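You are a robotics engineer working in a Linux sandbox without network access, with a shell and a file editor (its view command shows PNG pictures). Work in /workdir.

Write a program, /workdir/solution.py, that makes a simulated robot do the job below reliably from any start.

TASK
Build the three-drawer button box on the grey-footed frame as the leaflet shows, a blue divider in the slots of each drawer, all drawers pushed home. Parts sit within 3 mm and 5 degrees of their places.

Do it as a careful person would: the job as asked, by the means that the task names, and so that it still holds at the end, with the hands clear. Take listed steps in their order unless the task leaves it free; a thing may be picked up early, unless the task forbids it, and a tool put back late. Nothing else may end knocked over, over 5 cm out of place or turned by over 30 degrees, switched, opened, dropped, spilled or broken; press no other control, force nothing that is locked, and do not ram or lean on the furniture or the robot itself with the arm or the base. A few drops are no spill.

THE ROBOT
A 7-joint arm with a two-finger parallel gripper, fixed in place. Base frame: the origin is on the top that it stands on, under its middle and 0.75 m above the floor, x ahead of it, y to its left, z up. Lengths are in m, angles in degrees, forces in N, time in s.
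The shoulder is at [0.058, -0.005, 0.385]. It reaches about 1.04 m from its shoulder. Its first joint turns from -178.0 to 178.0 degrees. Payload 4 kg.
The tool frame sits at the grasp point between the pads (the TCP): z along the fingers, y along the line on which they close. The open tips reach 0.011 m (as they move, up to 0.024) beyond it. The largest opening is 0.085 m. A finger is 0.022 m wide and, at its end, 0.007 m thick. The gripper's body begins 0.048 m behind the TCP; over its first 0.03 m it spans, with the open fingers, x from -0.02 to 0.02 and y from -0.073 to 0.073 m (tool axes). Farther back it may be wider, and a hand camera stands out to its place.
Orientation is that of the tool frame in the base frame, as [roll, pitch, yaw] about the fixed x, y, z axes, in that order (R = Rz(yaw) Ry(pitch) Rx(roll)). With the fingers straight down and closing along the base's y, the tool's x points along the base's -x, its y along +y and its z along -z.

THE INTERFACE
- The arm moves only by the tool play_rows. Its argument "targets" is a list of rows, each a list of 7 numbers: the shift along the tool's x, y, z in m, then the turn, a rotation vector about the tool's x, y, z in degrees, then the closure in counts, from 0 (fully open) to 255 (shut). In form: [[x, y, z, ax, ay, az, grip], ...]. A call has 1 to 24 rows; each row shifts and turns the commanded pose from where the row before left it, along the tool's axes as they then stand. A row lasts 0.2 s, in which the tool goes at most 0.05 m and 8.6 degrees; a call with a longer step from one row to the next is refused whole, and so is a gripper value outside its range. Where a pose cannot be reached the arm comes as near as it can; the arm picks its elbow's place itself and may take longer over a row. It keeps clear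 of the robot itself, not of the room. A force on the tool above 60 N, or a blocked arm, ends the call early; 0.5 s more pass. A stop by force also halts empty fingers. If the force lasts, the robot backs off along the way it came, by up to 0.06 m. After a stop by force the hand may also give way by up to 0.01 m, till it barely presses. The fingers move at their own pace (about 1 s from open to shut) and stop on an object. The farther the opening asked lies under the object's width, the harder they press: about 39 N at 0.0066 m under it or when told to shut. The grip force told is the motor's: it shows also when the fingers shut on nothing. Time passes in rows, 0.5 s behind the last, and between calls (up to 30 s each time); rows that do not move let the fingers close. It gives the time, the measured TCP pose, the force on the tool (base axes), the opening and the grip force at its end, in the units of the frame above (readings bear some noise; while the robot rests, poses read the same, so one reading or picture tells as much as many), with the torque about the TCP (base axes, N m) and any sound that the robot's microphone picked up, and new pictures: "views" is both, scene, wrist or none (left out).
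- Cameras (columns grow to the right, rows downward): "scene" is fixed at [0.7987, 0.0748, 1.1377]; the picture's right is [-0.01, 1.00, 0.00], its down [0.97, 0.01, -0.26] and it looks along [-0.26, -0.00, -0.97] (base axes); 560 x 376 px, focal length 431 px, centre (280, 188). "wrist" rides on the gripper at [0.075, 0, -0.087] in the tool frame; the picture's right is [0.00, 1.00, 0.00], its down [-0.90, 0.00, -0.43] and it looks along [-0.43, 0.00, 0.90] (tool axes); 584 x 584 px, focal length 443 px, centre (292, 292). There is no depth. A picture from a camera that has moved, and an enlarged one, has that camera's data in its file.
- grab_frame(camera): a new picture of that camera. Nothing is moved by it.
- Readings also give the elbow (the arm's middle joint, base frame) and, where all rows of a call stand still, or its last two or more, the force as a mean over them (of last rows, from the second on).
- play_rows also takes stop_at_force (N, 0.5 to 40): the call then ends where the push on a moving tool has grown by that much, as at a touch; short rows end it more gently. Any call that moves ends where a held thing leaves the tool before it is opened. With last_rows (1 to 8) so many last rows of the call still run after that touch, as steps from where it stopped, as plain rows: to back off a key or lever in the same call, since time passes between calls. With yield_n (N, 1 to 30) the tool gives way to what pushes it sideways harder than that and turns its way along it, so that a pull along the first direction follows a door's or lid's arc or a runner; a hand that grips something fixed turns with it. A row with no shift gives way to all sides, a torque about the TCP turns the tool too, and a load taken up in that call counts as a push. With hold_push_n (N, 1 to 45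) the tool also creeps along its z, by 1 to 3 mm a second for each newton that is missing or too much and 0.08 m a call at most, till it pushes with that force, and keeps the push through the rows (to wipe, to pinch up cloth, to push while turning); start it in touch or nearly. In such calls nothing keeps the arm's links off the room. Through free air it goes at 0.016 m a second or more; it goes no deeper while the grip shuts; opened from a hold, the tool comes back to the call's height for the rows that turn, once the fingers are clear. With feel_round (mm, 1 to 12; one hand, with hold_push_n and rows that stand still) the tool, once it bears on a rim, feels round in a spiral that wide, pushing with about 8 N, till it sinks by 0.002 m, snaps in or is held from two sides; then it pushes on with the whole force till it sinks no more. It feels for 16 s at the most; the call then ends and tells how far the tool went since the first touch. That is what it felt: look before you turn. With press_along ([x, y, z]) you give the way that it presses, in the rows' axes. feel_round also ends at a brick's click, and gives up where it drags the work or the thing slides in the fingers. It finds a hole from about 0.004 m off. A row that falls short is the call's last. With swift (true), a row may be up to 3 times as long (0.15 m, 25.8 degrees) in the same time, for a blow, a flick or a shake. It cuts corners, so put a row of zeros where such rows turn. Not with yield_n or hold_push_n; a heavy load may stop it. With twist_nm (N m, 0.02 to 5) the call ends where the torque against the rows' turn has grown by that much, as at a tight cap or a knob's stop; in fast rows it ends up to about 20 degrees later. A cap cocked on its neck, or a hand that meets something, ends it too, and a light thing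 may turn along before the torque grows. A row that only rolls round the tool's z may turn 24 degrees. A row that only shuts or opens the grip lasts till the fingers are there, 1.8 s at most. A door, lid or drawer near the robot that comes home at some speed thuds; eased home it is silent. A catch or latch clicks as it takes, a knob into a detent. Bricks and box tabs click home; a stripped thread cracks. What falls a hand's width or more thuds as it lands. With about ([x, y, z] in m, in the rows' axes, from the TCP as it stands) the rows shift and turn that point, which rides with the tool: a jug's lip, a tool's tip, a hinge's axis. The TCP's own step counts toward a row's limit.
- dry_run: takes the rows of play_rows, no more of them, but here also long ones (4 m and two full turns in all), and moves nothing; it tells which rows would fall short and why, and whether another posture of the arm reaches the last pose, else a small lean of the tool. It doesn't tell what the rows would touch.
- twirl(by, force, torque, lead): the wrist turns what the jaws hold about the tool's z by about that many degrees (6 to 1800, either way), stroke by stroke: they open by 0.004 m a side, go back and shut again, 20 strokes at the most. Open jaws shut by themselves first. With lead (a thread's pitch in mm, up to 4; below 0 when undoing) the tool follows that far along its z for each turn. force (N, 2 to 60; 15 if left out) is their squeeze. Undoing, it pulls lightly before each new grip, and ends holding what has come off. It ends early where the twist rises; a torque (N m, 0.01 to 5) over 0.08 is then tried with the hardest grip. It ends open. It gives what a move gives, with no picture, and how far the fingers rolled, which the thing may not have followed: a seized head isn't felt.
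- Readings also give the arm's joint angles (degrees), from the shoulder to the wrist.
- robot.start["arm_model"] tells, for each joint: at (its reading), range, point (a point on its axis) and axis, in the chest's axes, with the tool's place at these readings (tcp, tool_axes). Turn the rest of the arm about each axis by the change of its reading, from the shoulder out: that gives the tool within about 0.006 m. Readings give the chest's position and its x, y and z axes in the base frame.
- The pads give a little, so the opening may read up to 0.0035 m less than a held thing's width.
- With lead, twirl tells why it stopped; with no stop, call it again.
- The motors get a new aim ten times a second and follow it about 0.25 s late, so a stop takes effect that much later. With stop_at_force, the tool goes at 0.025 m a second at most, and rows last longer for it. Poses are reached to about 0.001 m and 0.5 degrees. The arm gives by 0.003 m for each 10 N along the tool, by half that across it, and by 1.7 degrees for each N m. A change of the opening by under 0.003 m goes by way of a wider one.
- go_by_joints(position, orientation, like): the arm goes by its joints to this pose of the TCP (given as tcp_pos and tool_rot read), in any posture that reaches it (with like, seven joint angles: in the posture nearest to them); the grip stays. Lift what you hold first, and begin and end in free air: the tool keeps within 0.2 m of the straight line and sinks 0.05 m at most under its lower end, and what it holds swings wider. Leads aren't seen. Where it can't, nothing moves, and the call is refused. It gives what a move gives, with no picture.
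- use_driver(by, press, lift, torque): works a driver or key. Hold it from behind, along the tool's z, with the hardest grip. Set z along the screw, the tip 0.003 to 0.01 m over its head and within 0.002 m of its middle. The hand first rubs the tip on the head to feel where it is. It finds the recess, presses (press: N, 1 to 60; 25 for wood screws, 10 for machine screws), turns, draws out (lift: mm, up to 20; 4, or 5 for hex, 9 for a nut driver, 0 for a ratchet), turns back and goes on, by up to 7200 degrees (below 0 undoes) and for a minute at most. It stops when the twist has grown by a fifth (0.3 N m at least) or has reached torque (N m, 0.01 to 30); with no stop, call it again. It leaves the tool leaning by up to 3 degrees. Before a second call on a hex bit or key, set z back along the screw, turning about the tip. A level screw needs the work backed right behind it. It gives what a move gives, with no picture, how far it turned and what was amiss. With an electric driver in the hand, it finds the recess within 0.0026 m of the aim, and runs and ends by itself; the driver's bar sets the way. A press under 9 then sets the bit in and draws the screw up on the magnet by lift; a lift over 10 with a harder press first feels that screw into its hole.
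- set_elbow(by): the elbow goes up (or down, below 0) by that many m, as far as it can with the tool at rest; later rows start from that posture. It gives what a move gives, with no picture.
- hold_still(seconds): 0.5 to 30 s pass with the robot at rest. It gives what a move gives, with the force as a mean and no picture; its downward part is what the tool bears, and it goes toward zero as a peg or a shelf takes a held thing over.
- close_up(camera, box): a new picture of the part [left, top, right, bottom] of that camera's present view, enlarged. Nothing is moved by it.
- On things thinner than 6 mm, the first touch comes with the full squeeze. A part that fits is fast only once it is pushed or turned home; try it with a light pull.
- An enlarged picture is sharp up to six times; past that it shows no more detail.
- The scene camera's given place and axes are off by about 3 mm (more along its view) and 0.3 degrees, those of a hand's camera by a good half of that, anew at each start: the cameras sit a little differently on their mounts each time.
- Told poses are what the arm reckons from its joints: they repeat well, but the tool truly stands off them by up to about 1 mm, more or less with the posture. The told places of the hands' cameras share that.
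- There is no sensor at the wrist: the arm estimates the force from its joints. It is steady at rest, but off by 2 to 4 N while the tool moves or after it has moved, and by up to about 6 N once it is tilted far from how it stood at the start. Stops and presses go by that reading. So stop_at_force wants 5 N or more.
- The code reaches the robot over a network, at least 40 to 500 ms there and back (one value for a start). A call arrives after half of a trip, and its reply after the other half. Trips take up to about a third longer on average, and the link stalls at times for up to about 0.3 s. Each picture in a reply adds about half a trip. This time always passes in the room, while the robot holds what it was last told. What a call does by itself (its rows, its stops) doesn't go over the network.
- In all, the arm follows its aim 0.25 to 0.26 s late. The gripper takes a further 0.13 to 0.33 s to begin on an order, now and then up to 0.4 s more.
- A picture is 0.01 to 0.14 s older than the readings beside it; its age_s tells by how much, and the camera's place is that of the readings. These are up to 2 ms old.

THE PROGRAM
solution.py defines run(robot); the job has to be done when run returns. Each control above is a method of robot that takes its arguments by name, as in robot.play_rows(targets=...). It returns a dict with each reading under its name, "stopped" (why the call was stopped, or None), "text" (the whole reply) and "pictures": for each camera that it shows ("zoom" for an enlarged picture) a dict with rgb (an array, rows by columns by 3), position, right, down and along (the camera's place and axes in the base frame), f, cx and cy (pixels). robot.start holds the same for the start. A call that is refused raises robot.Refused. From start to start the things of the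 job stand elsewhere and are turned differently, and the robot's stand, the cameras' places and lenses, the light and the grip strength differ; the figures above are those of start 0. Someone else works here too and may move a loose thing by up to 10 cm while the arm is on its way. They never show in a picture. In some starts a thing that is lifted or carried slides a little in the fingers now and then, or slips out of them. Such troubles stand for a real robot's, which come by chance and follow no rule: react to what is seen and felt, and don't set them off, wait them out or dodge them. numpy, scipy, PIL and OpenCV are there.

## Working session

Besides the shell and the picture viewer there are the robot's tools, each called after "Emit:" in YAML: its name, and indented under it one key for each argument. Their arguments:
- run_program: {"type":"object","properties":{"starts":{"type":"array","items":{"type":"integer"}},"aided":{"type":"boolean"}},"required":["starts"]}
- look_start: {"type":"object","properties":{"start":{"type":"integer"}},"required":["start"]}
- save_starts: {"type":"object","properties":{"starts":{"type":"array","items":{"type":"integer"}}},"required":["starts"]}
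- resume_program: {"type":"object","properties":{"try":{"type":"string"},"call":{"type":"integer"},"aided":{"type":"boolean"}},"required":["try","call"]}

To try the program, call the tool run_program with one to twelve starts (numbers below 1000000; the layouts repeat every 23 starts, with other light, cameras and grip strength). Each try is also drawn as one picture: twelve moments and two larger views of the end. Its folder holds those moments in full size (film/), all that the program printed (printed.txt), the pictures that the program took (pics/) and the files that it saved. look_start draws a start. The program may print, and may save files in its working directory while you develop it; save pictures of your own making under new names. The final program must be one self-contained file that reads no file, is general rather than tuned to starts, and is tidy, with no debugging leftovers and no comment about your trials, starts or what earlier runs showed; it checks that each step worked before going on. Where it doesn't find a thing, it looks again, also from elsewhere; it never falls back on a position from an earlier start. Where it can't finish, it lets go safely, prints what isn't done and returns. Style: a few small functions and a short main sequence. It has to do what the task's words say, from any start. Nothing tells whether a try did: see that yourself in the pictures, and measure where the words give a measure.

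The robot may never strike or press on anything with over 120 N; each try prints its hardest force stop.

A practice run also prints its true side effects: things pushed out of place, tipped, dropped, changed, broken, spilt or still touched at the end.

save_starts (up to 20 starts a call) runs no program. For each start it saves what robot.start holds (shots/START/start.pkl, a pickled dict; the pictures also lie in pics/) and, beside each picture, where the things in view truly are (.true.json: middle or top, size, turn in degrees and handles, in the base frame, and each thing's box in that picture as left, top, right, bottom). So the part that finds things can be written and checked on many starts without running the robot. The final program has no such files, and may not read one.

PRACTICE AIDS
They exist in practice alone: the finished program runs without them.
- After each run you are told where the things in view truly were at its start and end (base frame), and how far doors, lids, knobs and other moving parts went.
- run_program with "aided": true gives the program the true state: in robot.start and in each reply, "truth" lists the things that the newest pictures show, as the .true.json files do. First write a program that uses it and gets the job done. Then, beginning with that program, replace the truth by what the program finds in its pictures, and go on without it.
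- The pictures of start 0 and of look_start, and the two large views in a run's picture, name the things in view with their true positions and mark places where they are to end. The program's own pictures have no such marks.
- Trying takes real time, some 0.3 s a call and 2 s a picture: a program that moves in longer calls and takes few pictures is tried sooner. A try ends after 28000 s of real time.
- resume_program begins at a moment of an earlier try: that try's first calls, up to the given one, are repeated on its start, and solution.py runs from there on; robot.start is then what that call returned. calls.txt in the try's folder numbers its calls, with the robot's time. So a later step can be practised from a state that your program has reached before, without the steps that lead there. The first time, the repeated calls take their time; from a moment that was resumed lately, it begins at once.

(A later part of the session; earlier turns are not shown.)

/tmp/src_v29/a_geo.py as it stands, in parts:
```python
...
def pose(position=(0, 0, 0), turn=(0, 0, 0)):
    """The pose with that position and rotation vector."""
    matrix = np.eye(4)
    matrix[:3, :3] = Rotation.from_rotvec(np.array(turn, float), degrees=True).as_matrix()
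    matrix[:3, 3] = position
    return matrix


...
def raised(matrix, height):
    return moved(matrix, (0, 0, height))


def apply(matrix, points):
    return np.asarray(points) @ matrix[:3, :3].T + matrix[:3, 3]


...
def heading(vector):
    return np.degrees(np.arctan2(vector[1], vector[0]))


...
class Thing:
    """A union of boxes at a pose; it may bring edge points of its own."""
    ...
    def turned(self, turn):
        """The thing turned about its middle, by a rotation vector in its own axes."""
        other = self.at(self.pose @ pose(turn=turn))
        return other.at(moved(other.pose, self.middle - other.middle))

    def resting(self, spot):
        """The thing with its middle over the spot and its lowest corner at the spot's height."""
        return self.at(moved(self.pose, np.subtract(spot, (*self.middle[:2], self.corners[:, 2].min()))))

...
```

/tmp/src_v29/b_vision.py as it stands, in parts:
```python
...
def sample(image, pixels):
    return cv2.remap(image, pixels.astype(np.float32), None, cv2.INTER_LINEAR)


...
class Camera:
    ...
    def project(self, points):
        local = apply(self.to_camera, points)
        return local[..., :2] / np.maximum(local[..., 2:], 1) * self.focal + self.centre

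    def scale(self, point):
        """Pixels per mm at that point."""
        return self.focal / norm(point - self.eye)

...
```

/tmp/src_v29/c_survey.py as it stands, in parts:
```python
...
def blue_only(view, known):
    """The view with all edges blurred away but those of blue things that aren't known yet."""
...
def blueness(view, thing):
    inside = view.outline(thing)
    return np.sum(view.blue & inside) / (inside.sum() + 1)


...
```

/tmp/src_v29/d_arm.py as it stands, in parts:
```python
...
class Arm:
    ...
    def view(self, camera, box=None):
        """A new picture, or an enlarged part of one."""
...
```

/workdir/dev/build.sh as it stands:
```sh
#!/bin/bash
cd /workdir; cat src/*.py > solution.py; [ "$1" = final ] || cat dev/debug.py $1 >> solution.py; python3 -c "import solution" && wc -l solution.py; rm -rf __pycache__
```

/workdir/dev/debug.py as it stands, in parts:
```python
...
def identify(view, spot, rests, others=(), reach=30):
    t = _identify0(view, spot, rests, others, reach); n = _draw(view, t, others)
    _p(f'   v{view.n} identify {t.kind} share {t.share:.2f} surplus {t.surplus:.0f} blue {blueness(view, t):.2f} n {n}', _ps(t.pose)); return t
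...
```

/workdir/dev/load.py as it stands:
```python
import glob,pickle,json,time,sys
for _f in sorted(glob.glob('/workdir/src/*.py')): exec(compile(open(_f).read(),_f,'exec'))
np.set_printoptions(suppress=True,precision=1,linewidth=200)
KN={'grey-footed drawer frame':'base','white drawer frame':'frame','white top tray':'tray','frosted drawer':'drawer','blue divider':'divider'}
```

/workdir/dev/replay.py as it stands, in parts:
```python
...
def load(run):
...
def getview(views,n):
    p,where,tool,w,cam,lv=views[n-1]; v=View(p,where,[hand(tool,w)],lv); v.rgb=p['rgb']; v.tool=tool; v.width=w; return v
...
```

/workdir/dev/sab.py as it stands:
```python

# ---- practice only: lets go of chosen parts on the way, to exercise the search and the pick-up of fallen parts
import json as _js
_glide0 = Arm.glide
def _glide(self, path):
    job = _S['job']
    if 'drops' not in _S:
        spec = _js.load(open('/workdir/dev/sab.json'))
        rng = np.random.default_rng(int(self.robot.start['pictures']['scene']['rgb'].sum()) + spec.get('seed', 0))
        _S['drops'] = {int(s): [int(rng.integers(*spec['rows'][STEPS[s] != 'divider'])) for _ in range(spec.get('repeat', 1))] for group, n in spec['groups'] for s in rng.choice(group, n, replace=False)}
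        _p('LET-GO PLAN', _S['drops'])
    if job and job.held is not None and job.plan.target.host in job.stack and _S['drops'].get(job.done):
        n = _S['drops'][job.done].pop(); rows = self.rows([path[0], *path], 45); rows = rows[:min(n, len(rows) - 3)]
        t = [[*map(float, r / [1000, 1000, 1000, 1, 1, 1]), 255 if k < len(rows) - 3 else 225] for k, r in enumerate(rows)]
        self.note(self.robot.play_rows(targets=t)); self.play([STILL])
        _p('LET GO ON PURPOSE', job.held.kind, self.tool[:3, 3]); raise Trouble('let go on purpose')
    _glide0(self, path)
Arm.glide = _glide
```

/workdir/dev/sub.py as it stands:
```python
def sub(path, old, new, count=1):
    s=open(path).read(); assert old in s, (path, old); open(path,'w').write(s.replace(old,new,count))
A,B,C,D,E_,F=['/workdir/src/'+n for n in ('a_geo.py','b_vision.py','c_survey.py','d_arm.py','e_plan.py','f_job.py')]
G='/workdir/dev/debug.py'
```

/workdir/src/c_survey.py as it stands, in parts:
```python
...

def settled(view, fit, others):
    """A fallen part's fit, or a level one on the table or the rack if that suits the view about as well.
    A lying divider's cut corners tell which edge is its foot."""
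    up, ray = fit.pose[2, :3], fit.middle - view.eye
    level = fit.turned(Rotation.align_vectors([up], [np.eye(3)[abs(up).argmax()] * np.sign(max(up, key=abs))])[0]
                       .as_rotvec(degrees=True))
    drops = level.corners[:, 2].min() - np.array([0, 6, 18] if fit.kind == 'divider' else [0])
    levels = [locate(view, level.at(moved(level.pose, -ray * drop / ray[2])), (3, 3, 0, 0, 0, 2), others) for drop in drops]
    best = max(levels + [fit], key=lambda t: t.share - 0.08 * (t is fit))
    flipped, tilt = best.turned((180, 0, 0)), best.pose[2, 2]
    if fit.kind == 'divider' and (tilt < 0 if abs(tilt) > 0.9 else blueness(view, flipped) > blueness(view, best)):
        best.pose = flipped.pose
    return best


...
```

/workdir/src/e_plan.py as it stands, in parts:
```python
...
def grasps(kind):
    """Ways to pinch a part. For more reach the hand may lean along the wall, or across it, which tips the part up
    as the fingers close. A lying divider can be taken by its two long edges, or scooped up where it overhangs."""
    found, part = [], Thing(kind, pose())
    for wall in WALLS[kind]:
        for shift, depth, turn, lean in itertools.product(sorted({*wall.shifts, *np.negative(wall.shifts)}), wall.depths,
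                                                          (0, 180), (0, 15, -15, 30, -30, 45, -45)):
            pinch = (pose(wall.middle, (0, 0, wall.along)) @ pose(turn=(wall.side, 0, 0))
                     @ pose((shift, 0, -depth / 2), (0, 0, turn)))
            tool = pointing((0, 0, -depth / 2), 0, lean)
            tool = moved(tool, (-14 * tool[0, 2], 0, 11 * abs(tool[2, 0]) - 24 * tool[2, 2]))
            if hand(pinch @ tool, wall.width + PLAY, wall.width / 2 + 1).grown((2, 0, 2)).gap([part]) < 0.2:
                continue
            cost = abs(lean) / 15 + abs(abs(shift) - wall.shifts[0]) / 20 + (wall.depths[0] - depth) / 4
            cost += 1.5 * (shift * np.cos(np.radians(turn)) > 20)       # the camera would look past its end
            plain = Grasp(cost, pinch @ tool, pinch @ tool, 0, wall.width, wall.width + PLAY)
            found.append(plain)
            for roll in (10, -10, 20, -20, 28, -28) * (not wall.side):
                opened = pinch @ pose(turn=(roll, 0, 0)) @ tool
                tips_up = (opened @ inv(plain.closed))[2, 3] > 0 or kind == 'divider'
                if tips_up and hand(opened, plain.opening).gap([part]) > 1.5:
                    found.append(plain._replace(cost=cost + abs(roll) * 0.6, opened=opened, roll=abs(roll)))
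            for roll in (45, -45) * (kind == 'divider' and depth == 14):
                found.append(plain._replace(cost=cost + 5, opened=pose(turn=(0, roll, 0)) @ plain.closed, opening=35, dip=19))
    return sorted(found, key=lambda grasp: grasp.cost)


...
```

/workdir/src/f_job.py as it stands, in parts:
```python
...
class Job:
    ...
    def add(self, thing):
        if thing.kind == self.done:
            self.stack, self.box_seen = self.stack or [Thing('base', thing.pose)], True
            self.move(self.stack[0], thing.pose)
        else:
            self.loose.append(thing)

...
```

Emit:
resume_program:
  try: "029_start7"
  call: 258

```text
start 7: the program ran to its end; ended at 732 s after 102 calls; force stops 0; side effects: none; picture: runs/030_start7/film.png
truly, at the start (base frame, m): grey-footed drawer frame middle [0.439, 0.035, 0.033], turned -118.0 degrees; white drawer frame middle [0.282, 0.152, 0.029], turned -84.0 degrees; white drawer frame middle [0.306, -0.125, 0.029], turned 128.0 degrees; white top tray middle [0.109, -0.225, 0.013], turned 85.0 degrees; frosted drawer middle [0.4, 0.283, 0.022], turned 54.0 degrees; blue divider middle [0.535, 0.391, 0.025], turned 45.0 degrees; frosted drawer middle [0.629, 0.177, 0.022], turned 82.0 degrees; blue divider middle [0.563, 0.419, 0.025], turned 45.0 degrees; frosted drawer middle [0.757, 0.387, 0.022], turned -27.0 degrees; blue divider middle [0.592, 0.448, 0.025], turned 45.0 degrees
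truly, at the end (base frame, m): grey-footed drawer frame middle [0.44, 0.033, 0.033], turned -118.0 degrees; white drawer frame middle [0.439, 0.034, 0.087], turned -118.0 degrees; white drawer frame middle [0.439, 0.034, 0.137], turned -118.0 degrees; white top tray middle [0.109, -0.225, 0.013], turned 85.0 degrees; frosted drawer middle [0.43, 0.039, 0.084], turned -118.0 degrees; blue divider middle [0.438, 0.034, 0.034], turned -118.0 degrees; frosted drawer middle [0.43, 0.039, 0.034], turned -118.0 degrees; blue divider middle [0.439, 0.035, 0.084], turned 62.0 degrees; frosted drawer middle [0.431, 0.039, 0.134], turned -118.0 degrees; blue divider middle [0.526, 0.384, 0.02], turned -135.0 degrees; leaflet middle [0.29, 0.519, 0.133], turned 42.0 degrees
3 c81]    fetch error divider 115.2 [-0.2  0.1 38.1] [179.9   0.2   0.3]
Step 8: the divider lies otherwise than it seemed
[ 680.3 c81] recover put_back False w 52.8
[ 681.9 c82] attempt 7 divider
[ 681.9 c82] fetch divider [539.3 398.2  19.7] yaw -39.82 tilt -57.30,0.10 at [ 0.  0. 48.] down [ 0.5  0.5 -0.7] roll 0 w 3 dip 19 cost 8.1 joints [39.7 56.2  0.5 69.7 -0.3 54.1 96.1]
[ 694.4 c88]    v15 sight divider share 0.93 n 218 d [ 0.1  0.1 -0.3] [-0.01, -0.17, -0.12] [539.6 398.4  19.6] yaw -140.77 tilt -57.30,-0.02
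[ 694.4 c88]    v15 free divider share 0.96 surplus 112 mid [526.3 385.   19.5] up [-1.0, -0.0, 0.0]
[ 694.4 c88]    v15 fallen divider share 0.94 surplus 107 blue 0.95 mid [526.3 385.   19.6] low 18.0 up [-1.0, 0.0, -0.0]
[ 694.4 c88]    fetch error divider 115.3 [ 0.   0.1 37.6] [179.9  -0.3   0.2]
Step 8: the divider lies otherwise than it seemed
[ 694.4 c88] recover put_back False w 52.8
[ 696.1 c89] attempt 7 divider
[ 696.1 c89] fetch divider [512.9 371.4  19.7] yaw -166.51 tilt -57.30,0.09 at [-20.3   0.   19. ] down [-0. -0. -1.] roll 0 w 38 dip 0 cost 10.7 joints [  49.7   53.9   20.3  130.1 -158.5   51.2   69.8] DETOUR to [540.5 398.   22.3] yaw 116.16 tilt -57.30,-0.10
[ 715.2 c94]    v16 sight divider share 0.93 n 164 d [-0.   0.3 -0.3] [0.11, 0.01, -0.14] [512.5 371.5  19.7] yaw -117.61 tilt -57.30,-0.05
[ 715.2 c94]    v16 free divider share 0.93 surplus 80 mid [525.9 384.9  19.4] up [-1.0, -0.01, -0.01]
[ 715.2 c94]    v16 fallen divider share 0.93 surplus 80 blue 0.97 mid [525.9 385.   19.7] low 18.1 up [-1.0, 0.0, 0.0]
[ 715.2 c94]    fetch error divider 115.4 [-0.1  0.3 37.7] [-179.9    0.3   -0.2]
Step 8: the divider lies otherwise than it seemed
[ 715.2 c94] recover put_back False w 52.8
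[ 716.9 c95] attempt 7 divider
[ 716.9 c95] fetch divider [539.3 398.4  19.7] yaw -52.31 tilt -57.30,0.10 at [ 0.  0. 48.] down [ 0.5  0.5 -0.7] roll 0 w 3 dip 19 cost 8.1 joints [39.  56.3 -0.8 69.4  0.8 54.4 95.8]
[ 729.5 c101]    v17 sight divider share 0.93 n 218 d [-0.2  0.1 -0.1] [-0.03, -0.15, -0.14] [539.4 398.5  19.8] yaw -147.33 tilt -57.30,-0.04
[ 729.5 c101]    v17 free divider share 0.95 surplus 110 mid [526.1 385.1  19.7] up [-1.0, -0.01, 0.0]
[ 729.5 c101]    v17 fallen divider share 0.94 surplus 106 blue 0.95 mid [526.1 385.   19.8] low 18.1 up [-1.0, 0.0, -0.0]
[ 729.5 c101]    fetch error divider 115.2 [-0.2  0.1 37.8] [179.9  -0.3   0.2]
Step 8: the divider lies otherwise than it seemed
[ 731.7 c102] END real 691 done 7
```

```bash
cd /workdir && cut -c1-240 runs/030_start7/printed.txt | head -70
```

```text
[   0.0 c0] recover put_back False w 18.0
[ 471.5 c1] attempt 7 divider
[ 471.5 c1] survey {'divider': 1}
[ 475.6 c5]    v2 identify divider share 0.52 surplus -15 blue 0.00 n 126 [463.5  94.6   6. ] yaw -119.04 tilt -0.00,0.01
[ 475.6 c5]    v2 free divider share 0.95 surplus 102 mid [449.1 148.5   2.9] up [-1.0, 0.0, 0.04]
[ 475.6 c5]    v2 fallen divider share 0.97 surplus 104 blue 0.98 mid [449.1 148.5   3.1] low 1.6 up [-1.0, -0.0, 0.0]
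No divider can be taken as things lie
[ 475.6 c5] drag [449.1 148.5   3.1] up [-1. -0.  0.] along -22
[ 492.0 c9]    STOP stopped in row 7: the force on the tool changed by as much a [0.5, -1.3, 2.7] [0.4159, 0.1696, 0.0283] [45.3, 66.4, -0.7, 89.8, 32.1, 59.2, 18.9]
[ 492.0 c9]    ease 40 left [  0.8   0.  -18.6] [-0.2 -0.1  0.2] F [0.5, -1.3, 2.7]
[ 493.4 c10] attempt 7 divider
[ 493.4 c10] survey {'divider': 1}
[ 497.5 c14]    v4 identify divider share 0.29 surplus -32 blue 0.00 n 112 [512.8  71.3   6. ] yaw 10.15 tilt -0.00,-0.00
[ 497.5 c14]    v4 free divider share 0.98 surplus 93 mid [475.  160.9   1. ] up [-1.0, 0.01, 0.0]
[ 497.5 c14]    v4 fallen divider share 0.98 surplus 92 blue 0.97 mid [475.  161.2   1.4] low -0.2 up [-1.0, -0.0, 0.0]
[ 497.5 c14] fetch divider [467.5 143.7   1.4] yaw -8.82 tilt -57.30,-0.10 at [-20.3 -15.   19. ] down [ 0. -0. -1.] roll 0 w 38 dip 0 cost 11.7 joints [43.1 53.5 -2.6 83.5 29.8 76.2 28.9] DETOUR to [539.2 397.   22.1] yaw 146.63 tilt -57.3
[ 514.0 c19]    v5 sight divider share 0.92 n 202 d [-0.1 -0.3  1.2] [-0.0, -0.01, 0.17] [468.3 144.7   1.5] yaw 133.16 tilt -57.30,0.08
[ 514.0 c19]    v5 free divider share 0.93 surplus 95 mid [475.8 162.    0.8] up [-1.0, 0.02, -0.02]
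[ 514.0 c19]    v5 fallen divider share 0.94 surplus 96 blue 0.96 mid [475.9 162.4   2.2] low 0.6 up [-1.0, 0.0, 0.0]
[ 514.0 c19]    fetch error divider 115.9 [-0.7 -0.3 39.5] [179.9  -0.   -0.2]
Step 8: the divider lies otherwise than it seemed
[ 514.0 c19] recover put_back False w 0.0
[ 517.1 c21] attempt 7 divider
[ 517.1 c21] fetch divider [483.3 179.9   2.2] yaw -60.84 tilt -57.30,0.12 at [-20.3  15.   19. ] down [ 0. -0. -1.] roll 0 w 38 dip 0 cost 11.2 joints [ 35.2  45.   11.  103.7 -14.6  32.8 -38.3] DETOUR to [539.2 397.   22.1] yaw 146.63 til
[ 526.6 c24]    v6 sight divider share 0.96 n 203 d [ 0.2 -0.1  0.2] [-0.03, -0.16, -0.0] [483.1 179.8   2. ] yaw -87.92 tilt -57.30,0.12
[ 526.6 c24]    v6 free divider share 0.96 surplus 103 mid [475.6 162.    0.6] up [-1.0, -0.02, 0.06]
[ 526.6 c24]    v6 fallen divider share 0.94 surplus 100 blue 0.97 mid [475.6 162.1   1.8] low 0.1 up [-1.0, -0.0, 0.0]
[ 526.6 c24]    fetch error divider 0.8 [ 0.4 -0.1  0.4] [ 0.1  0.  -0.2]
[ 537.1 c28]    ease 124 left [-0.2  0.6 -2.4] [-0.1 -0.2 -0.2] F [-0.7, -1.3, 7.3]
[ 541.2 c31] set_down w 38.0
[ 555.1 c34]    ease 178 left [-0.5 -0.5 -2. ] [-0.1  0.  -0. ] F [-1.1, -0.3, -0.2]
[ 555.1 c34] let_go [539.2 397.   22.1] yaw 146.63 tilt -57.30,-0.19 joints [ 45.8  64.7  16.5  70.1 -20.4  47.9 -69.4] ideal [ 38.2  64.6   0.   68.4   0.   46.9 -83. ]
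[ 556.3 c35] attempt 7 divider
[ 556.3 c35] fetch divider [539.2 397.   22.1] yaw 146.63 tilt -57.30,-0.19 at [ 0.  0. 48.] down [ 0.5  0.5 -0.7] roll 0 w 3 dip 19 cost 8.0 joints [ 45.8  64.6  16.5  70.1 -20.4  47.9 -69.4]
[ 562.3 c37]    elbow [31.2, 43.3, -3.9, 130.5, 9.7, -38.4, -87.9]
[ 564.5 c39]    v7 sight divider share 0.96 n 218 d [ 2.5 -0.6 -1.2] [-0.23, -0.07, -0.04] [539.6 398.3  19.5] yaw 160.10 tilt -57.30,-0.23
[ 564.5 c39]    v7 free divider share 0.97 surplus 113 mid [526.3 384.8  19.6] up [-1.0, -0.0, 0.0]
[ 564.5 c39]    v7 fallen divider share 0.93 surplus 105 blue 0.95 mid [526.3 384.8  19.6] low 18.0 up [-1.0, 0.0, -0.0]
[ 564.5 c39]    fetch error divider 116.0 [ 2.4 -0.5 36.8] [179.9   0.2   0.1]
Step 8: the divider lies otherwise than it seemed
[ 564.5 c39] recover put_back False w 52.8
[ 566.3 c40] attempt 7 divider
[ 566.3 c40] fetch divider [512.9 371.2  19.7] yaw -171.08 tilt -57.30,0.08 at [-20.3   0.   19. ] down [-0. -0. -1.] roll 0 w 38 dip 0 cost 10.7 joints [ 32.1  52.1  -2.7 129.6   9.2 -46.3 -86.9] DETOUR to [540.4 397.6  22.3] yaw 131.02 ti
[ 579.7 c42]    elbow [14.6, 43.2, -11.4, 108.4, -68.8, 24.7, 32.7]
[ 589.0 c47]    v8 sight divider share 0.93 n 164 d [-0.2  0.4 -0. ] [0.12, -0.0, -0.17] [512.6 371.5  19.9] yaw -92.98 tilt -57.30,-0.09
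[ 589.0 c47]    v8 free divider share 0.93 surplus 80 mid [525.9 385.   19.5] up [-1.0, -0.01, 0.0]
[ 589.0 c47]    v8 fallen divider share 0.94 surplus 80 blue 0.96 mid [525.9 385.   19.9] low 18.2 up [-1.0, 0.0, -0.0]
[ 589.0 c47]    fetch error divider 115.5 [-0.3  0.4 38. ] [-179.9    0.4   -0.2]
Step 8: the divider lies otherwise than it seemed
[ 589.0 c47] recover put_back False w 52.8
[ 590.7 c48] attempt 7 divider
[ 590.7 c48] fetch divider [539.3 398.5  19.9] yaw -44.24 tilt -57.30,0.17 at [ 0.  0. 48.] down [ 0.5  0.5 -0.7] roll 0 w 3 dip 19 cost 8.1 joints [36.2 56.6 -6.5 69.2  6.4 54.6 91.6]
[ 603.7 c54]    v9 sight divider share 0.94 n 218 d [ 0.4  0.1 -0.1] [0.0, -0.18, -0.15] [539.4 398.5  19.4] yaw -129.79 tilt -57.30,0.02
[ 603.7 c54]    v9 free divider share 0.95 surplus 110 mid [526.1 385.   19.5] up [-1.0, -0.0, 0.0]
[ 603.7 c54]    v9 fallen divider share 0.97 surplus 114 blue 0.95 mid [526.1 385.   19.5] low 17.8 up [-1.0, 0.0, -0.0]
[ 603.7 c54]    fetch error divider 115.3 [ 0.3  0.2 37.9] [179.9  -0.4   0.3]
Step 8: the divider lies otherwise than it seemed
[ 603.7 c54] recover put_back False w 52.8
[ 605.4 c55] attempt 7 divider
[ 605.4 c55] fetch divider [512.8 371.5  19.5] yaw -162.46 tilt -57.30,0.09 at [-20.3   0.   19. ] down [-0. -0. -1.] roll 0 w 38 dip 0 cost 10.7 joints [  43.9   52.8   12.7  129.8 -161.8   49.2   77.1] DETOUR to [540.3 397.9  22.1] yaw 12
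[ 625.1 c60]    v10 sight divider share 0.94 n 164 d [ 0.  -0.  -0.5] [0.05, -0.02, -0.14] [512.4 371.1  19.5] yaw -113.39 tilt -57.30,-0.06
[ 625.1 c60]    v10 free divider share 0.94 surplus 80 mid [525.8 384.6  19.2] up [-1.0, -0.01, 0.02]
[ 625.1 c60]    v10 fallen divider share 0.93 surplus 80 blue 0.97 mid [525.8 384.6  19.5] low 17.9 up [-1.0, 0.0, -0.0]
[ 625.1 c60]    fetch error divider 115.2 [-0.  -0.  37.5] [-180.     0.3   -0.3]
Step 8: the divider lies otherwise than it seemed
[ 625.1 c60] recover put_back False w 52.8
[ 626.8 c61] attempt 7 divider
[ 626.8 c61] fetch divider [539.2 398.1  19.5] yaw -36.47 tilt -57.30,0.11 at [ 0.  0. 48.] down [ 0.5  0.5 -0.7] roll 0 w 3 dip 19 cost 8.1 joints [38.8 56.5 -1.4 69.1  1.4 54.8 94.8]
[ 639.4 c67]    v11 sight divider share 0.94 n 218 d [-0.   0.2 -0.5] [-0.08, -0.15, -0.12] [539.7 398.3  19.5] yaw -139.37 tilt -57.30,-0.01
[ 639.4 c67]    v11 free divider share 0.96 surplus 112 mid [526.4 384.8  19.5] up [-1.0, -0.0, 0.0]
```

```bash
cd /workdir && cat > /tmp/q1.py <<'EOF'
exec(open('/workdir/dev/replay.py').read())
start,log,views=load('030_start7')
out=[]
for n,mid in ((2,(449,148.5,2)),(4,(475,161,2)),(5,(475,161,2)),(6,(475,161,2)),(7,(526,385,19.5)),(8,(526,385,19.5))):
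    v=getview(views,n); u,w=v.project(np.array(mid)).astype(int); h=int(75*v.scale(np.array(mid)))
    im=cv2.copyMakeBorder(v.rgb[...,::-1],300,300,300,300,0)[w+300-h:w+300+h,u+300-h:u+300+h]
    out.append(cv2.resize(im,(560,560),interpolation=cv2.INTER_CUBIC)); print(n,v.scale(np.array(mid)))
cv2.imwrite('/tmp/m124.png',np.vstack([np.hstack(out[:3]),np.hstack(out[3:])]))
EOF
python3 /tmp/q1.py
```

```text
2 2.1932117458818916
4 2.188245055972068
5 2.1863362833620266
6 2.1594777399973086
7 2.075499178489947
8 2.137383349624765
```

View /tmp/m124.png

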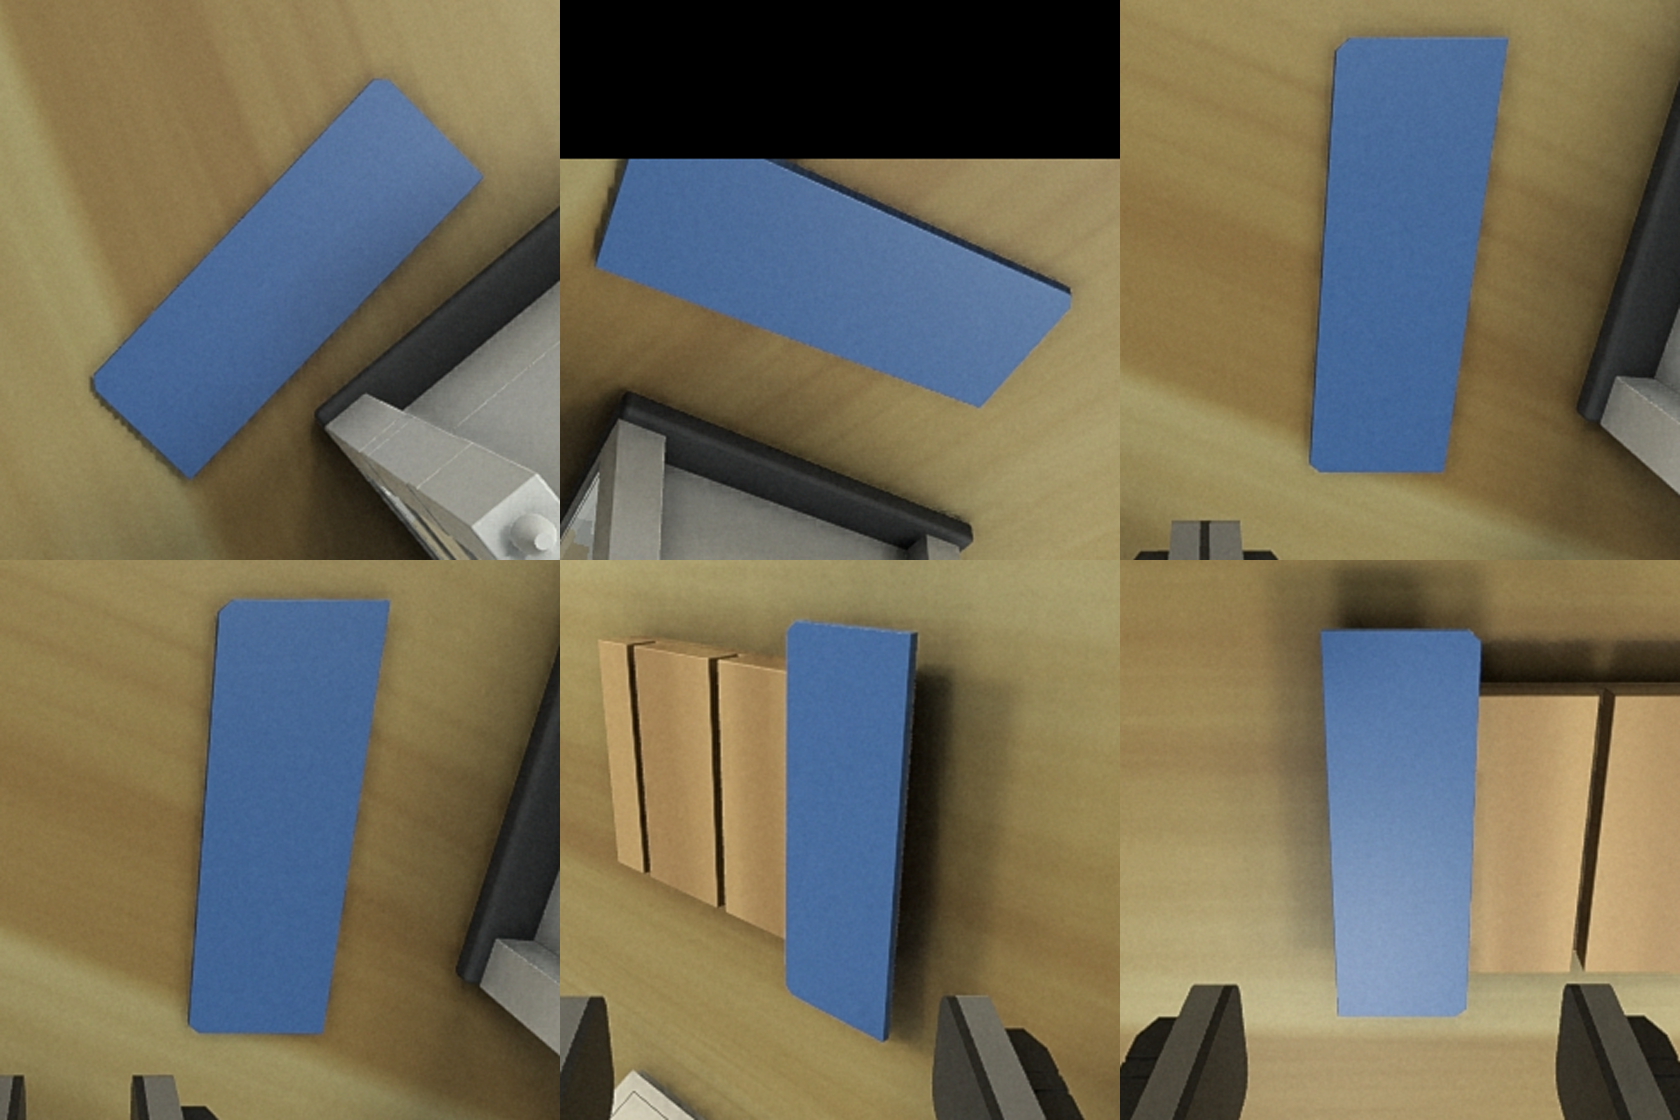

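```bash
cd /workdir && cat > /tmp/e3.py <<'EOF'
exec(open('/workdir/dev/sub.py').read())
sub(C, '''def settled(view, fit, others):
    """A fallen part's fit, or a level one on the table or the rack if that suits the view about as well.
    A lying divider's cut corners tell which edge is its foot."""
''', '''def foot_cut(view, divider):
    """How much is cut off the two corners at a divider's foot."""
    steps, cut = np.array(list(itertools.product(np.arange(-8, 3, 0.25), repeat=2))), 0
    for end in (1, -1):
        points = apply(divider.pose, (0, 54.3 * end, 0) + steps @ [(0, end, 0), (0, 0, -1)])
        blue = steps[sample(np.float32(view.blue), view.project(points)[None])[0] > 0.5]
        cut += blue.max(0, initial=-8).sum() - blue.sum(1).max(initial=-16)
    return cut


def settled(view, fit, others):
    """A fallen part's fit, or a level one on the table or the rack if that suits the view about as well.
    A lying divider's cut corners tell which edge is its foot."""
''')
sub(C, "blueness(view, flipped) > blueness(view, best)", "foot_cut(view, flipped) > foot_cut(view, best) + 1")
EOF
python3 /tmp/e3.py; cat > /tmp/q2.py <<'EOF'
exec(open('/workdir/dev/replay.py').read())
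import re
for run in ['030_start7','029_start7','029_start17','028_start7','028_start17','027_start6','027_start7','027_start17','027_start20']:
    start,log,views=load(run); seen=set()
    for line in open(f'runs/{run}/printed.txt'):
        m=re.search(r'v(\d+) fallen divider share (\S+) .*blue (\S+) mid \[(.*?)\] low (\S+) up \[(.*?)\]',line)
        if not m: continue
        n=int(m[1]); mid=np.array(m[4].split(),float); up=np.array(m[6].split(','),float)
        if abs(up[0])<.9 or float(m[2])<.7 or float(m[3])<.7: continue
        v=getview(views,n); key=tuple(np.round(v.eye/15))
        if key in seen: continue
        seen.add(key)
        rest=Thing('divider',pose()).turned((0,90,0)).resting((0,0,float(m[5])))
        f=identify(blue_only(v,[]),mid,[rest],(),reach=10)
        if f.pose[0,2]+f.pose[1,2]<0: f=f.turned((180,0,0))
        print(run,n,views[n-1][4],f'scale {v.scale(mid):.1f}',f.middle,f'top dir {heading(f.pose[:3,2]):.0f}  cut {foot_cut(v,f):.2f} flipped {foot_cut(v,f.turned((180,0,0))):.2f}')
EOF
python3 /tmp/q2.py
```

```text
030_start7 2 wrist scale 2.2 [449.1 148.6   3.2] top dir 68  cut 2.00 flipped 5.50
030_start7 4 wrist scale 2.2 [475.  161.2   1.4] top dir 67  cut 2.00 flipped 3.75
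030_start7 5 wrist scale 2.2 [475.8 162.3   1.7] top dir 67  cut 1.50 flipped 5.25
030_start7 7 wrist scale 2.1 [526.3 384.8  19.5] top dir 45  cut 3.75 flipped 5.50
030_start7 8 wrist scale 2.1 [526.  384.9  19.6] top dir 45  cut 1.50 flipped 5.75
030_start7 12 wrist scale 2.1 [525.9 384.9  19.6] top dir 45  cut 1.50 flipped 5.00
030_start7 13 wrist scale 2.1 [526.  384.6  19.4] top dir 45  cut 2.25 flipped 5.75
029_start7 59 wrist scale 2.2 [449.7 149.1   3.2] top dir 68  cut 2.00 flipped 5.75
029_start7 60 wrist scale 1.7 [449.7 148.8   2.5] top dir 68  cut 2.00 flipped 6.50
029_start17 55 scene scale 1.5 [179.5  75.6   7.9] top dir 44  cut 5.00 flipped 2.50
029_start17 71 wrist scale 2.2 [180.6  76.2   2.4] top dir 44  cut 5.50 flipped 2.25
029_start17 92 wrist scale 2.2 [180.9  76.4   2.1] top dir 44  cut 5.50 flipped 2.75
029_start17 103 wrist scale 2.2 [180.6  76.4   2.1] top dir 44  cut 5.50 flipped 2.50
028_start7 53 wrist scale 2.2 [509.5 260.1   3.1] top dir 68  cut 1.50 flipped 5.50
028_start7 54 wrist scale 2.1 [509.8 259.8   1.3] top dir 68  cut 3.00 flipped 5.25
028_start7 57 wrist scale 2.2 [504.5 364.4   2.3] top dir 45  cut 4.75 flipped 1.25
028_start7 58 wrist scale 2.0 [504.6 363.5   1.7] top dir 45  cut 5.50 flipped 2.00
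028_start17 58 scene scale 1.5 [158.3 207.   22. ] top dir -8  cut 6.50 flipped 2.50
028_start17 59 wrist scale 1.5 [160.4 210.2  20.3] top dir -8  cut 2.75 flipped 3.75
028_start17 61 wrist scale 1.5 [160.6 211.1  20.8] top dir -8  cut 3.00 flipped 3.00
027_start7 53 wrist scale 2.3 [619.5 439.6  21.6] top dir -20  cut 2.50 flipped 5.00
027_start7 54 wrist scale 1.7 [620.  438.8  20. ] top dir -20  cut 3.25 flipped 6.00
027_start7 57 wrist scale 2.2 [410.6 271.4   2.3] top dir 90  cut 2.00 flipped 5.50
027_start7 58 wrist scale 2.2 [411.7 270.8   1.1] top dir 90  cut 2.00 flipped 5.75
027_start7 59 wrist scale 2.0 [410.9 271.2   1.9] top dir 90  cut 1.75 flipped 4.25
027_start7 61 wrist scale 2.2 [411.7 251.5   2.1] top dir 91  cut 2.00 flipped 5.25
027_start7 62 wrist scale 2.2 [413.2 251.2   0.9] top dir 91  cut 3.00 flipped 5.25
027_start7 64 wrist scale 2.4 [416.8 225.5   0.3] top dir 93  cut 1.25 flipped 3.00
027_start7 65 wrist scale 2.4 [414.6 226.5   1.5] top dir 93  cut 3.00 flipped 6.25
027_start7 68 wrist scale 2.2 [438.3 246.8   1.9] top dir 133  cut 1.50 flipped 5.50
027_start7 69 wrist scale 2.5 [437.1 246.7   1.6] top dir 133  cut 1.25 flipped 5.00
027_start17 53 scene scale 1.5 [160.4 210.6   5.3] top dir 1  cut 6.75 flipped 3.25
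027_start20 35 wrist scale 2.3 [255.7 612.6  20.7] top dir 102  cut 2.00 flipped 5.75
027_start20 53 wrist scale 2.8 [256.2 613.2  18.3] top dir 102  cut 0.50 flipped 2.75
```

```bash
cd /workdir && dev/build.sh dev/xr.py
```

```text
1529 solution.py
```

Emit:
resume_program:
  try: "029_start7"
  call: 258

```text
start 7: the program ran to its end; ended at 637 s after 83 calls; force stops 0; side effects: none; picture: runs/031_start7/film.png
truly, at the start (base frame, m): grey-footed drawer frame middle [0.439, 0.035, 0.033], turned -118.0 degrees; white drawer frame middle [0.282, 0.152, 0.029], turned -84.0 degrees; white drawer frame middle [0.306, -0.125, 0.029], turned 128.0 degrees; white top tray middle [0.109, -0.225, 0.013], turned 85.0 degrees; frosted drawer middle [0.4, 0.283, 0.022], turned 54.0 degrees; blue divider middle [0.535, 0.391, 0.025], turned 45.0 degrees; frosted drawer middle [0.629, 0.177, 0.022], turned 82.0 degrees; blue divider middle [0.563, 0.419, 0.025], turned 45.0 degrees; frosted drawer middle [0.757, 0.387, 0.022], turned -27.0 degrees; blue divider middle [0.592, 0.448, 0.025], turned 45.0 degrees
truly, at the end (base frame, m): grey-footed drawer frame middle [0.441, 0.033, 0.033], turned -118.0 degrees; white drawer frame middle [0.439, 0.034, 0.087], turned -118.0 degrees; white drawer frame middle [0.439, 0.034, 0.137], turned -118.0 degrees; white top tray middle [0.439, 0.034, 0.171], turned -118.0 degrees; frosted drawer middle [0.431, 0.039, 0.084], turned -118.0 degrees; blue divider middle [0.438, 0.034, 0.034], turned -118.0 degrees; frosted drawer middle [0.43, 0.039, 0.034], turned -118.0 degrees; blue divider middle [0.439, 0.035, 0.084], turned 62.0 degrees; frosted drawer middle [0.431, 0.039, 0.134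], turned -118.0 degrees; blue divider middle [0.439, 0.035, 0.134], turned 62.0 degrees
.8  34.7 114.6] yaw -118.38 tilt 1.33,0.60
[ 592.3 c57]    v10 free divider share 0.99 surplus 58 mid [441.1  40.7 123.6] up [0.0, 0.02, 1.0]
[ 592.3 c57]    v10 fallen divider share 0.99 surplus 58 blue 0.93 mid [441.1  40.7 123.6] low 103.5 up [0.0, 0.02, 1.0]
[ 592.3 c57]    v10 refresh drawer share 0.81 n 173 d [ 0.1 -0.1 -0.1] [-0.03, 0.02, 0.02] [438.7  36.1 111.4] yaw -117.92 tilt -0.00,-0.24
[ 592.3 c57]    in_place error divider 0.3 [ 0.1  0.3 -0.1] [ 0. -0.  0.]
[ 592.3 c57] attempt 8 tray
[ 592.3 c57] fetch tray [ 107.1 -225.3   -1.8] yaw -95.12 tilt 0.15,-0.34 at [ 3.6 58.5 34. ] down [ 0.   0.3 -1. ] roll 0 w 3 dip 0 cost 2.8 joints [-21.7  20.7 -18.4 118.8  11.9  43.9 -32.4]
[ 599.3 c60]    v11 sight tray share 0.95 n 288 d [-1.1  2.1  1.4] [0.18, 0.34, 0.07] [ 109.3 -224.5   -0.4] yaw -95.05 tilt -0.19,-0.15
[ 599.3 c60]    fetch error tray 3.1 [-1.1  2.1  1.4] [0.2 0.3 0.1]
[ 603.8 c62]    ease 36 left [-0.4 -0.   0.4] [ 0.   0.4 -0.1] F [1.1, -1.9, 1.2]
[ 606.2 c64]    v12 fetch tray share 0.96 n 123 d [0. 0. 0.] [0.31, -0.0, -0.11] [ 109.9 -224.4   -0.8] yaw -95.12 tilt -0.19,0.14
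[ 606.2 c64]    v12 fetch tray share 0.97 n 124 d [-0.  -0.   0.1] [0.05, -0.18, 0.02] [ 110.  -224.2   -1. ] yaw -95.15 tilt -0.37,0.18
[ 607.8 c65] insert tray pull 0 misses 0 w 2.8 joints [-74.3  48.3  -2.4 128.3 -13.   18.3  -9.8]
[ 616.9 c68]    elbow [2.4, 28.0, -18.4, 103.3, 21.3, 63.3, 30.5]
[ 619.0 c70]    v13 in_hand tray share 0.97 n 124 d [0.  0.1 0. ] [0.01, -0.0, -0.02]  
[ 619.0 c70]    v13 sight frame share 0.92 n 185 d [0.8 0.3 0.1] [-0.04, -0.18, -0.1] [438.9  33.7 107.3] yaw -118.10 tilt 0.27,-0.28
[ 622.9 c73]    v14 in_hand tray share 0.98 n 124 d [0. 0. 0.] [0.02, -0.0, 0.01]  
[ 622.9 c73]    v14 refresh frame share 0.58 n 81 d [-0.4 -0.1  0. ] [0.02, 0.0, 0.04] [439.1  34.1 107.3] yaw -118.06 tilt 0.26,-0.27
[ 628.8 c77]    ease 14 left [ 0.3 -0.2 -0.7] [0.2 0.1 0.2] F [0.8, -1.5, 2.9]
[ 629.6 c78]    v15 in_hand tray share 0.98 n 124 d [0. 0. 0.] [-0.02, -0.0, 0.0]  
[ 629.6 c78]    insert error tray 0.9 [ 0.2  0.3 -0.1] [-0.2  0.1  0.3]
[ 629.6 c78] let_go [439.1  34.2 157.2] yaw 62.18 tilt -0.37,0.10 joints [  8.3  31.9 -17.  114.3  24.7  50.1  19.8] ideal [ 21.4  30.8   0.  114.2   0.   46.8  40.8]
[ 635.3 c82]    v16 sight tray share 0.96 n 252 d [ 0.2 -0.1  0.3] [-0.14, -0.17, -0.03] [439.3  34.4 157.5] yaw 62.15 tilt -0.20,-0.04
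[ 635.3 c82]    in_place error tray 0.8 [0.5 0.3 0.2] [-0.  -0.1  0.1]
[ 637.0 c83] END real 223 done 9
```

```bash
cd /workdir && cut -c1-240 runs/031_start7/printed.txt | sed -n 14,70p
```

```text
[ 497.1 c14]    v4 free divider share 0.98 surplus 86 mid [476.1 162.    1. ] up [-1.0, 0.01, 0.0]
[ 497.1 c14]    v4 fallen divider share 0.98 surplus 87 blue 0.97 mid [476.2 162.3   1.4] low -0.2 up [-1.0, 0.0, -0.0]
[ 497.1 c14] fetch divider [483.8 179.7   1.4] yaw 4.31 tilt -57.30,0.08 at [-20.3  15.   19. ] down [ 0.  0. -1.] roll 0 w 38 dip 0 cost 11.2 joints [43.4 53.8 -2.3 83.4 29.8 76.4 28.6] DETOUR to [539.2 397.   22.1] yaw 146.63 tilt -57.30,
[ 512.9 c19]    v5 sight divider share 0.95 n 203 d [-0.3  0.5 -1.4] [-0.05, -0.08, -0.1] [484.8 180.8   1.7] yaw -144.76 tilt -57.30,-0.02
[ 512.9 c19]    v5 free divider share 0.93 surplus 97 mid [477.2 163.1   0.3] up [-1.0, -0.02, 0.06]
[ 512.9 c19]    v5 fallen divider share 0.95 surplus 101 blue 0.97 mid [477.2 163.3   1.7] low 0.0 up [-1.0, -0.0, 0.0]
[ 512.9 c19]    fetch error divider 1.5 [-0.2  0.5 -1.4] [-0.  -0.1 -0.2]
[ 523.8 c23]    ease 123 left [ 1.2 -0.  -2.4] [-0.1  0.1  0.2] F [0.0, -1.6, 5.3]
[ 528.4 c26] set_down w 38.0
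[ 541.7 c29]    ease 169 left [ 0.1 -0.2 -1.1] [-0.   0.2  0.2] F [0.1, -2.4, 1.7]
[ 541.7 c29] let_go [539.2 397.   22.1] yaw 146.63 tilt -57.30,-0.19 joints [ 45.8  64.7  16.4  70.1 -20.7  48.  -69. ] ideal [ 38.2  64.7   0.   68.4   0.   47.  -82.8]
[ 542.9 c30] attempt 7 divider
[ 542.9 c30] fetch divider [539.2 397.   22.1] yaw 146.63 tilt -57.30,-0.19 at [ 0.  0. 48.] down [ 0.5  0.5 -0.7] roll 0 w 3 dip 19 cost 8.0 joints [ 45.8  64.7  16.4  70.2 -20.7  48.  -69. ]
[ 548.8 c32]    elbow [31.0, 43.3, -4.5, 130.2, 8.9, -37.8, -87.2]
[ 551.0 c34]    v6 sight divider share 0.95 n 218 d [ 2.9 -1.2 -0.4] [-0.21, -0.12, -0.07] [538.6 398.2  19.1] yaw 167.57 tilt -57.30,-0.25
[ 551.0 c34]    v6 free divider share 0.96 surplus 111 mid [525.2 384.5  19.2] up [-1.0, -0.0, 0.01]
[ 551.0 c34]    v6 fallen divider share 0.94 surplus 107 blue 0.96 mid [525.2 384.5  19.3] low 17.7 up [-1.0, -0.0, 0.0]
[ 551.0 c34]    fetch error divider 3.1 [ 2.8 -1.2 -0.3] [-0.1 -0.1  0.1]
[ 558.7 c37]    ease 18 left [-0.2  0.6  0.6] [ 0.2 -0.  -0. ] F [-0.3, -1.7, 1.4]
[ 561.7 c39] insert divider pull 0 misses 0 w 3.2 joints [ 33.4  58.2  -3.3 118.9   7.9 -41.3 -86.7]
[ 567.5 c41]    elbow [-12.3, 26.9, -26.3, 110.1, 4.4, 43.2, -45.2]
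[ 571.0 c44]    v7 in_hand divider share 0.61 n 206 d [-0.4 -0.5  8.9] [-0.13, 1.05, -0.67] SLID [162.5 504.5 190. ]
[ 571.0 c44]    v7 sight frame share 0.77 n 259 d [-0.7 -0.2 -0.2] [-0.09, 0.09, 0.12] [439.   34.6 107.2] yaw -117.99 tilt 0.08,-0.24
[ 571.0 c44]    v7 refresh drawer share 0.91 n 274 d [-1.   0.3  0. ] [-0.0, 0.01, -0.03] [438.9  35.9 111.2] yaw -118.03 tilt 0.07,-0.25
[ 575.0 c47]    v8 in_hand divider share 0.83 n 193 d [-0.   1.3  0. ] [2.4, -0.0, 0.53]  [162.5 504.5 190. ]
[ 575.0 c47]    v8 refresh drawer share 0.99 n 207 d [-0.2 -0.1  0.2] [0.04, 0.05, 0.08] [438.9  36.1 111.4] yaw -117.95 tilt 0.02,-0.21
[ 585.4 c52]    ease 47 left [ 0.1 -0.3 -2. ] [ 0.  -0.8  0.1] F [-1.4, 0.6, 7.2]
[ 586.2 c53]    v9 in_hand divider share 0.91 n 150 d [ 0.  -0.5  0. ] [-1.29, 0.0, -0.03]  [189.5 504.5 243. ]
[ 586.2 c53]    insert error divider 2.3 [0.6 1.3 1. ] [ 0.8 -1.3  0.1]
[ 586.2 c53] let_go [439.8  35.  115.5] yaw -117.82 tilt 1.32,0.62 joints [ -4.8  32.7 -15.8 114.9  17.   36.4 -50.7] ideal [  7.5  31.6   0.  114.9   0.   35.2 -35.4]
[ 592.3 c57]    v10 sight divider share 0.78 n 152 d [ 0.7 -0.8 -0.9] [-0.03, -0.01, -0.56] [438.8  34.7 114.6] yaw -118.38 tilt 1.33,0.60
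[ 592.3 c57]    v10 free divider share 0.99 surplus 58 mid [441.1  40.7 123.6] up [0.0, 0.02, 1.0]
[ 592.3 c57]    v10 fallen divider share 0.99 surplus 58 blue 0.93 mid [441.1  40.7 123.6] low 103.5 up [0.0, 0.02, 1.0]
[ 592.3 c57]    v10 refresh drawer share 0.81 n 173 d [ 0.1 -0.1 -0.1] [-0.03, 0.02, 0.02] [438.7  36.1 111.4] yaw -117.92 tilt -0.00,-0.24
[ 592.3 c57]    in_place error divider 0.3 [ 0.1  0.3 -0.1] [ 0. -0.  0.]
[ 592.3 c57] attempt 8 tray
[ 592.3 c57] fetch tray [ 107.1 -225.3   -1.8] yaw -95.12 tilt 0.15,-0.34 at [ 3.6 58.5 34. ] down [ 0.   0.3 -1. ] roll 0 w 3 dip 0 cost 2.8 joints [-21.7  20.7 -18.4 118.8  11.9  43.9 -32.4]
[ 599.3 c60]    v11 sight tray share 0.95 n 288 d [-1.1  2.1  1.4] [0.18, 0.34, 0.07] [ 109.3 -224.5   -0.4] yaw -95.05 tilt -0.19,-0.15
[ 599.3 c60]    fetch error tray 3.1 [-1.1  2.1  1.4] [0.2 0.3 0.1]
[ 603.8 c62]    ease 36 left [-0.4 -0.   0.4] [ 0.   0.4 -0.1] F [1.1, -1.9, 1.2]
[ 606.2 c64]    v12 fetch tray share 0.96 n 123 d [0. 0. 0.] [0.31, -0.0, -0.11] [ 109.9 -224.4   -0.8] yaw -95.12 tilt -0.19,0.14
[ 606.2 c64]    v12 fetch tray share 0.97 n 124 d [-0.  -0.   0.1] [0.05, -0.18, 0.02] [ 110.  -224.2   -1. ] yaw -95.15 tilt -0.37,0.18
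[ 607.8 c65] insert tray pull 0 misses 0 w 2.8 joints [-74.3  48.3  -2.4 128.3 -13.   18.3  -9.8]
[ 616.9 c68]    elbow [2.4, 28.0, -18.4, 103.3, 21.3, 63.3, 30.5]
[ 619.0 c70]    v13 in_hand tray share 0.97 n 124 d [0.  0.1 0. ] [0.01, -0.0, -0.02]  
[ 619.0 c70]    v13 sight frame share 0.92 n 185 d [0.8 0.3 0.1] [-0.04, -0.18, -0.1] [438.9  33.7 107.3] yaw -118.10 tilt 0.27,-0.28
[ 622.9 c73]    v14 in_hand tray share 0.98 n 124 d [0. 0. 0.] [0.02, -0.0, 0.01]  
[ 622.9 c73]    v14 refresh frame share 0.58 n 81 d [-0.4 -0.1  0. ] [0.02, 0.0, 0.04] [439.1  34.1 107.3] yaw -118.06 tilt 0.26,-0.27
[ 628.8 c77]    ease 14 left [ 0.3 -0.2 -0.7] [0.2 0.1 0.2] F [0.8, -1.5, 2.9]
[ 629.6 c78]    v15 in_hand tray share 0.98 n 124 d [0. 0. 0.] [-0.02, -0.0, 0.0]  
[ 629.6 c78]    insert error tray 0.9 [ 0.2  0.3 -0.1] [-0.2  0.1  0.3]
[ 629.6 c78] let_go [439.1  34.2 157.2] yaw 62.18 tilt -0.37,0.10 joints [  8.3  31.9 -17.  114.3  24.7  50.1  19.8] ideal [ 21.4  30.8   0.  114.2   0.   46.8  40.8]
[ 635.3 c82]    v16 sight tray share 0.96 n 252 d [ 0.2 -0.1  0.3] [-0.14, -0.17, -0.03] [439.3  34.4 157.5] yaw 62.15 tilt -0.20,-0.04
[ 635.3 c82]    in_place error tray 0.8 [0.5 0.3 0.2] [-0.  -0.1  0.1]
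[ 637.0 c83] END real 223 done 9
```

```bash
cd /workdir && cat > /tmp/e4.py <<'EOF'
exec(open('/workdir/dev/sub.py').read())
sub(E_, '''            for roll in (45, -45) * (kind == 'divider' and depth == 14):
                found.append(plain._replace(cost=cost + 5, opened=pose(turn=(0, roll, 0)) @ plain.closed, opening=35, dip=19))
''', '''            for roll in (45, -45) * (kind == 'divider' and depth == 9):
                opened = pose(turn=(0, roll, 0)) @ raised(plain.closed, -9.5)      # the divider slides out as it tips up
                found.append(plain._replace(cost=cost + 4, opened=opened, opening=35, dip=16))
''')
EOF
python3 /tmp/e4.py; (timeout 300 python3 dev/tf3.py 0 3 6 9 13 > /tmp/o1.txt 2>&1 & timeout 300 python3 dev/tf3.py 16 17 18 20 21 > /tmp/o2.txt 2>&1; wait); cat /tmp/o1.txt /tmp/o2.txt; echo '{"groups":[[[1,4,7],1]],"rows":[[6,15],[9,20]],"repeat":1}' > dev/sab.json; dev/build.sh dev/sab.py
```

```text
0 r 599 z 20 W 12.9 | S 10.1 L15 4.6s
0 r 643 z 2 W 11.9 | S 10.1 L15 4.1s
0 r 498 z 2 drag [ 0. 40.] lean 0 | W 11.8 | S 10.1 L15 10.1s
0 r 492 z 2 drag [-20.   34.6] lean 0 | W 11.8 | S 10.1 L15 10.3s
3 r 772 z 20 drag [-69.3 -40. ] lean 20 | drag [-40.   0.] lean 20 | W 23.6 | S 15.9 L30 13.8s
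3 r 678 z 2 W 24.7 | S 15.9 L30 4.5s
3 r 565 z 2 W 20.3 | S 15.9 L30 4.8s
3 r 608 z 2 W 24.9 | S 15.9 L30 4.4s
6 r 683 z 20 W 14.1 | S 12.2 L30 | divider 1.1 5.2s
6 r 795 z 2 W 18.3 | S 11.3 L-30 4.0s
6 r 525 z 2 W 12.8 | S 12.2 L30 | divider 1.1 5.3s
6 r 511 z 2 W 13.6 | S 11.3 L-30 4.5s
9 r 770 z 20 W 17.5 | S 9.0 4.5s
9 r 613 z 2 W 10.7 | S 9.0 4.2s
9 r 772 z 2 drag [ -0. -80.] lean 20 | W 11.9 | S 9.0 7.9s
9 r 609 z 2 W 10.7 | S 9.0 3.7s
13 r 710 z 20 W 15.1 | S 11.3 L-30 4.1s
13 r 766 z 2 drag [-69.3 -40. ] lean 20 | W 13.2 | S 11.3 L-30 8.7s
13 r 508 z 2 W 12.8 | S 11.3 L-30 4.4s
13 r 485 z 2 W 12.9 | S 11.3 L-30 4.5s
16 r 254 z 20 W 17.2 | S 11.3 L-30 4.3s
16 r 333 z 2 W 12.3 | S 9.0 4.0s
16 r 401 z 2 drag [-34.6  20. ] lean 40 | W 11.8 | S 9.0 10.4s
16 r 389 z 2 W 12.5 | S 9.0 4.5s
17 r 255 z 20 W 15.9 | S 11.3 L30 3.9s
17 r 325 z 2 W 12.3 | S 9.0 3.8s
17 r 375 z 2 W 11.8 | S 9.0 4.8s
17 r 397 z 2 drag [ 0. 80.] lean 0 | W 12.3 | S 9.0 9.1s
18 r 663 z 20 W 14.4 | S 14.2 L15 4.7s
18 r 793 z 2 NONE 3.8s
18 r 552 z 2 W 13.8 | S 12.3 L-30 3.8s
18 r 578 z 2 W 13.9 | S 14.2 L15 4.7s
20 r 656 z 20 W 14.4 | S 13.0 L30 4.2s
20 r 792 z 2 drag [  -0. -130.] lean 40 | W 13.2 | S 13.0 L30 7.8s
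20 r 537 z 2 W 14.7 | S 13.0 L30 4.7s
20 r 575 z 2 drag [40.  0.] lean 0 | W 17.1 | S 13.0 L30 9.1s
21 r 231 z 20 W 13.8 | S 9.0 3.9s
21 r 152 z 2 NONE 4.0s
21 r 388 z 2 W 11.8 | S 9.0 4.4s
21 r 440 z 2 W 11.8 | S 9.0 4.8s
1523 solution.py
```

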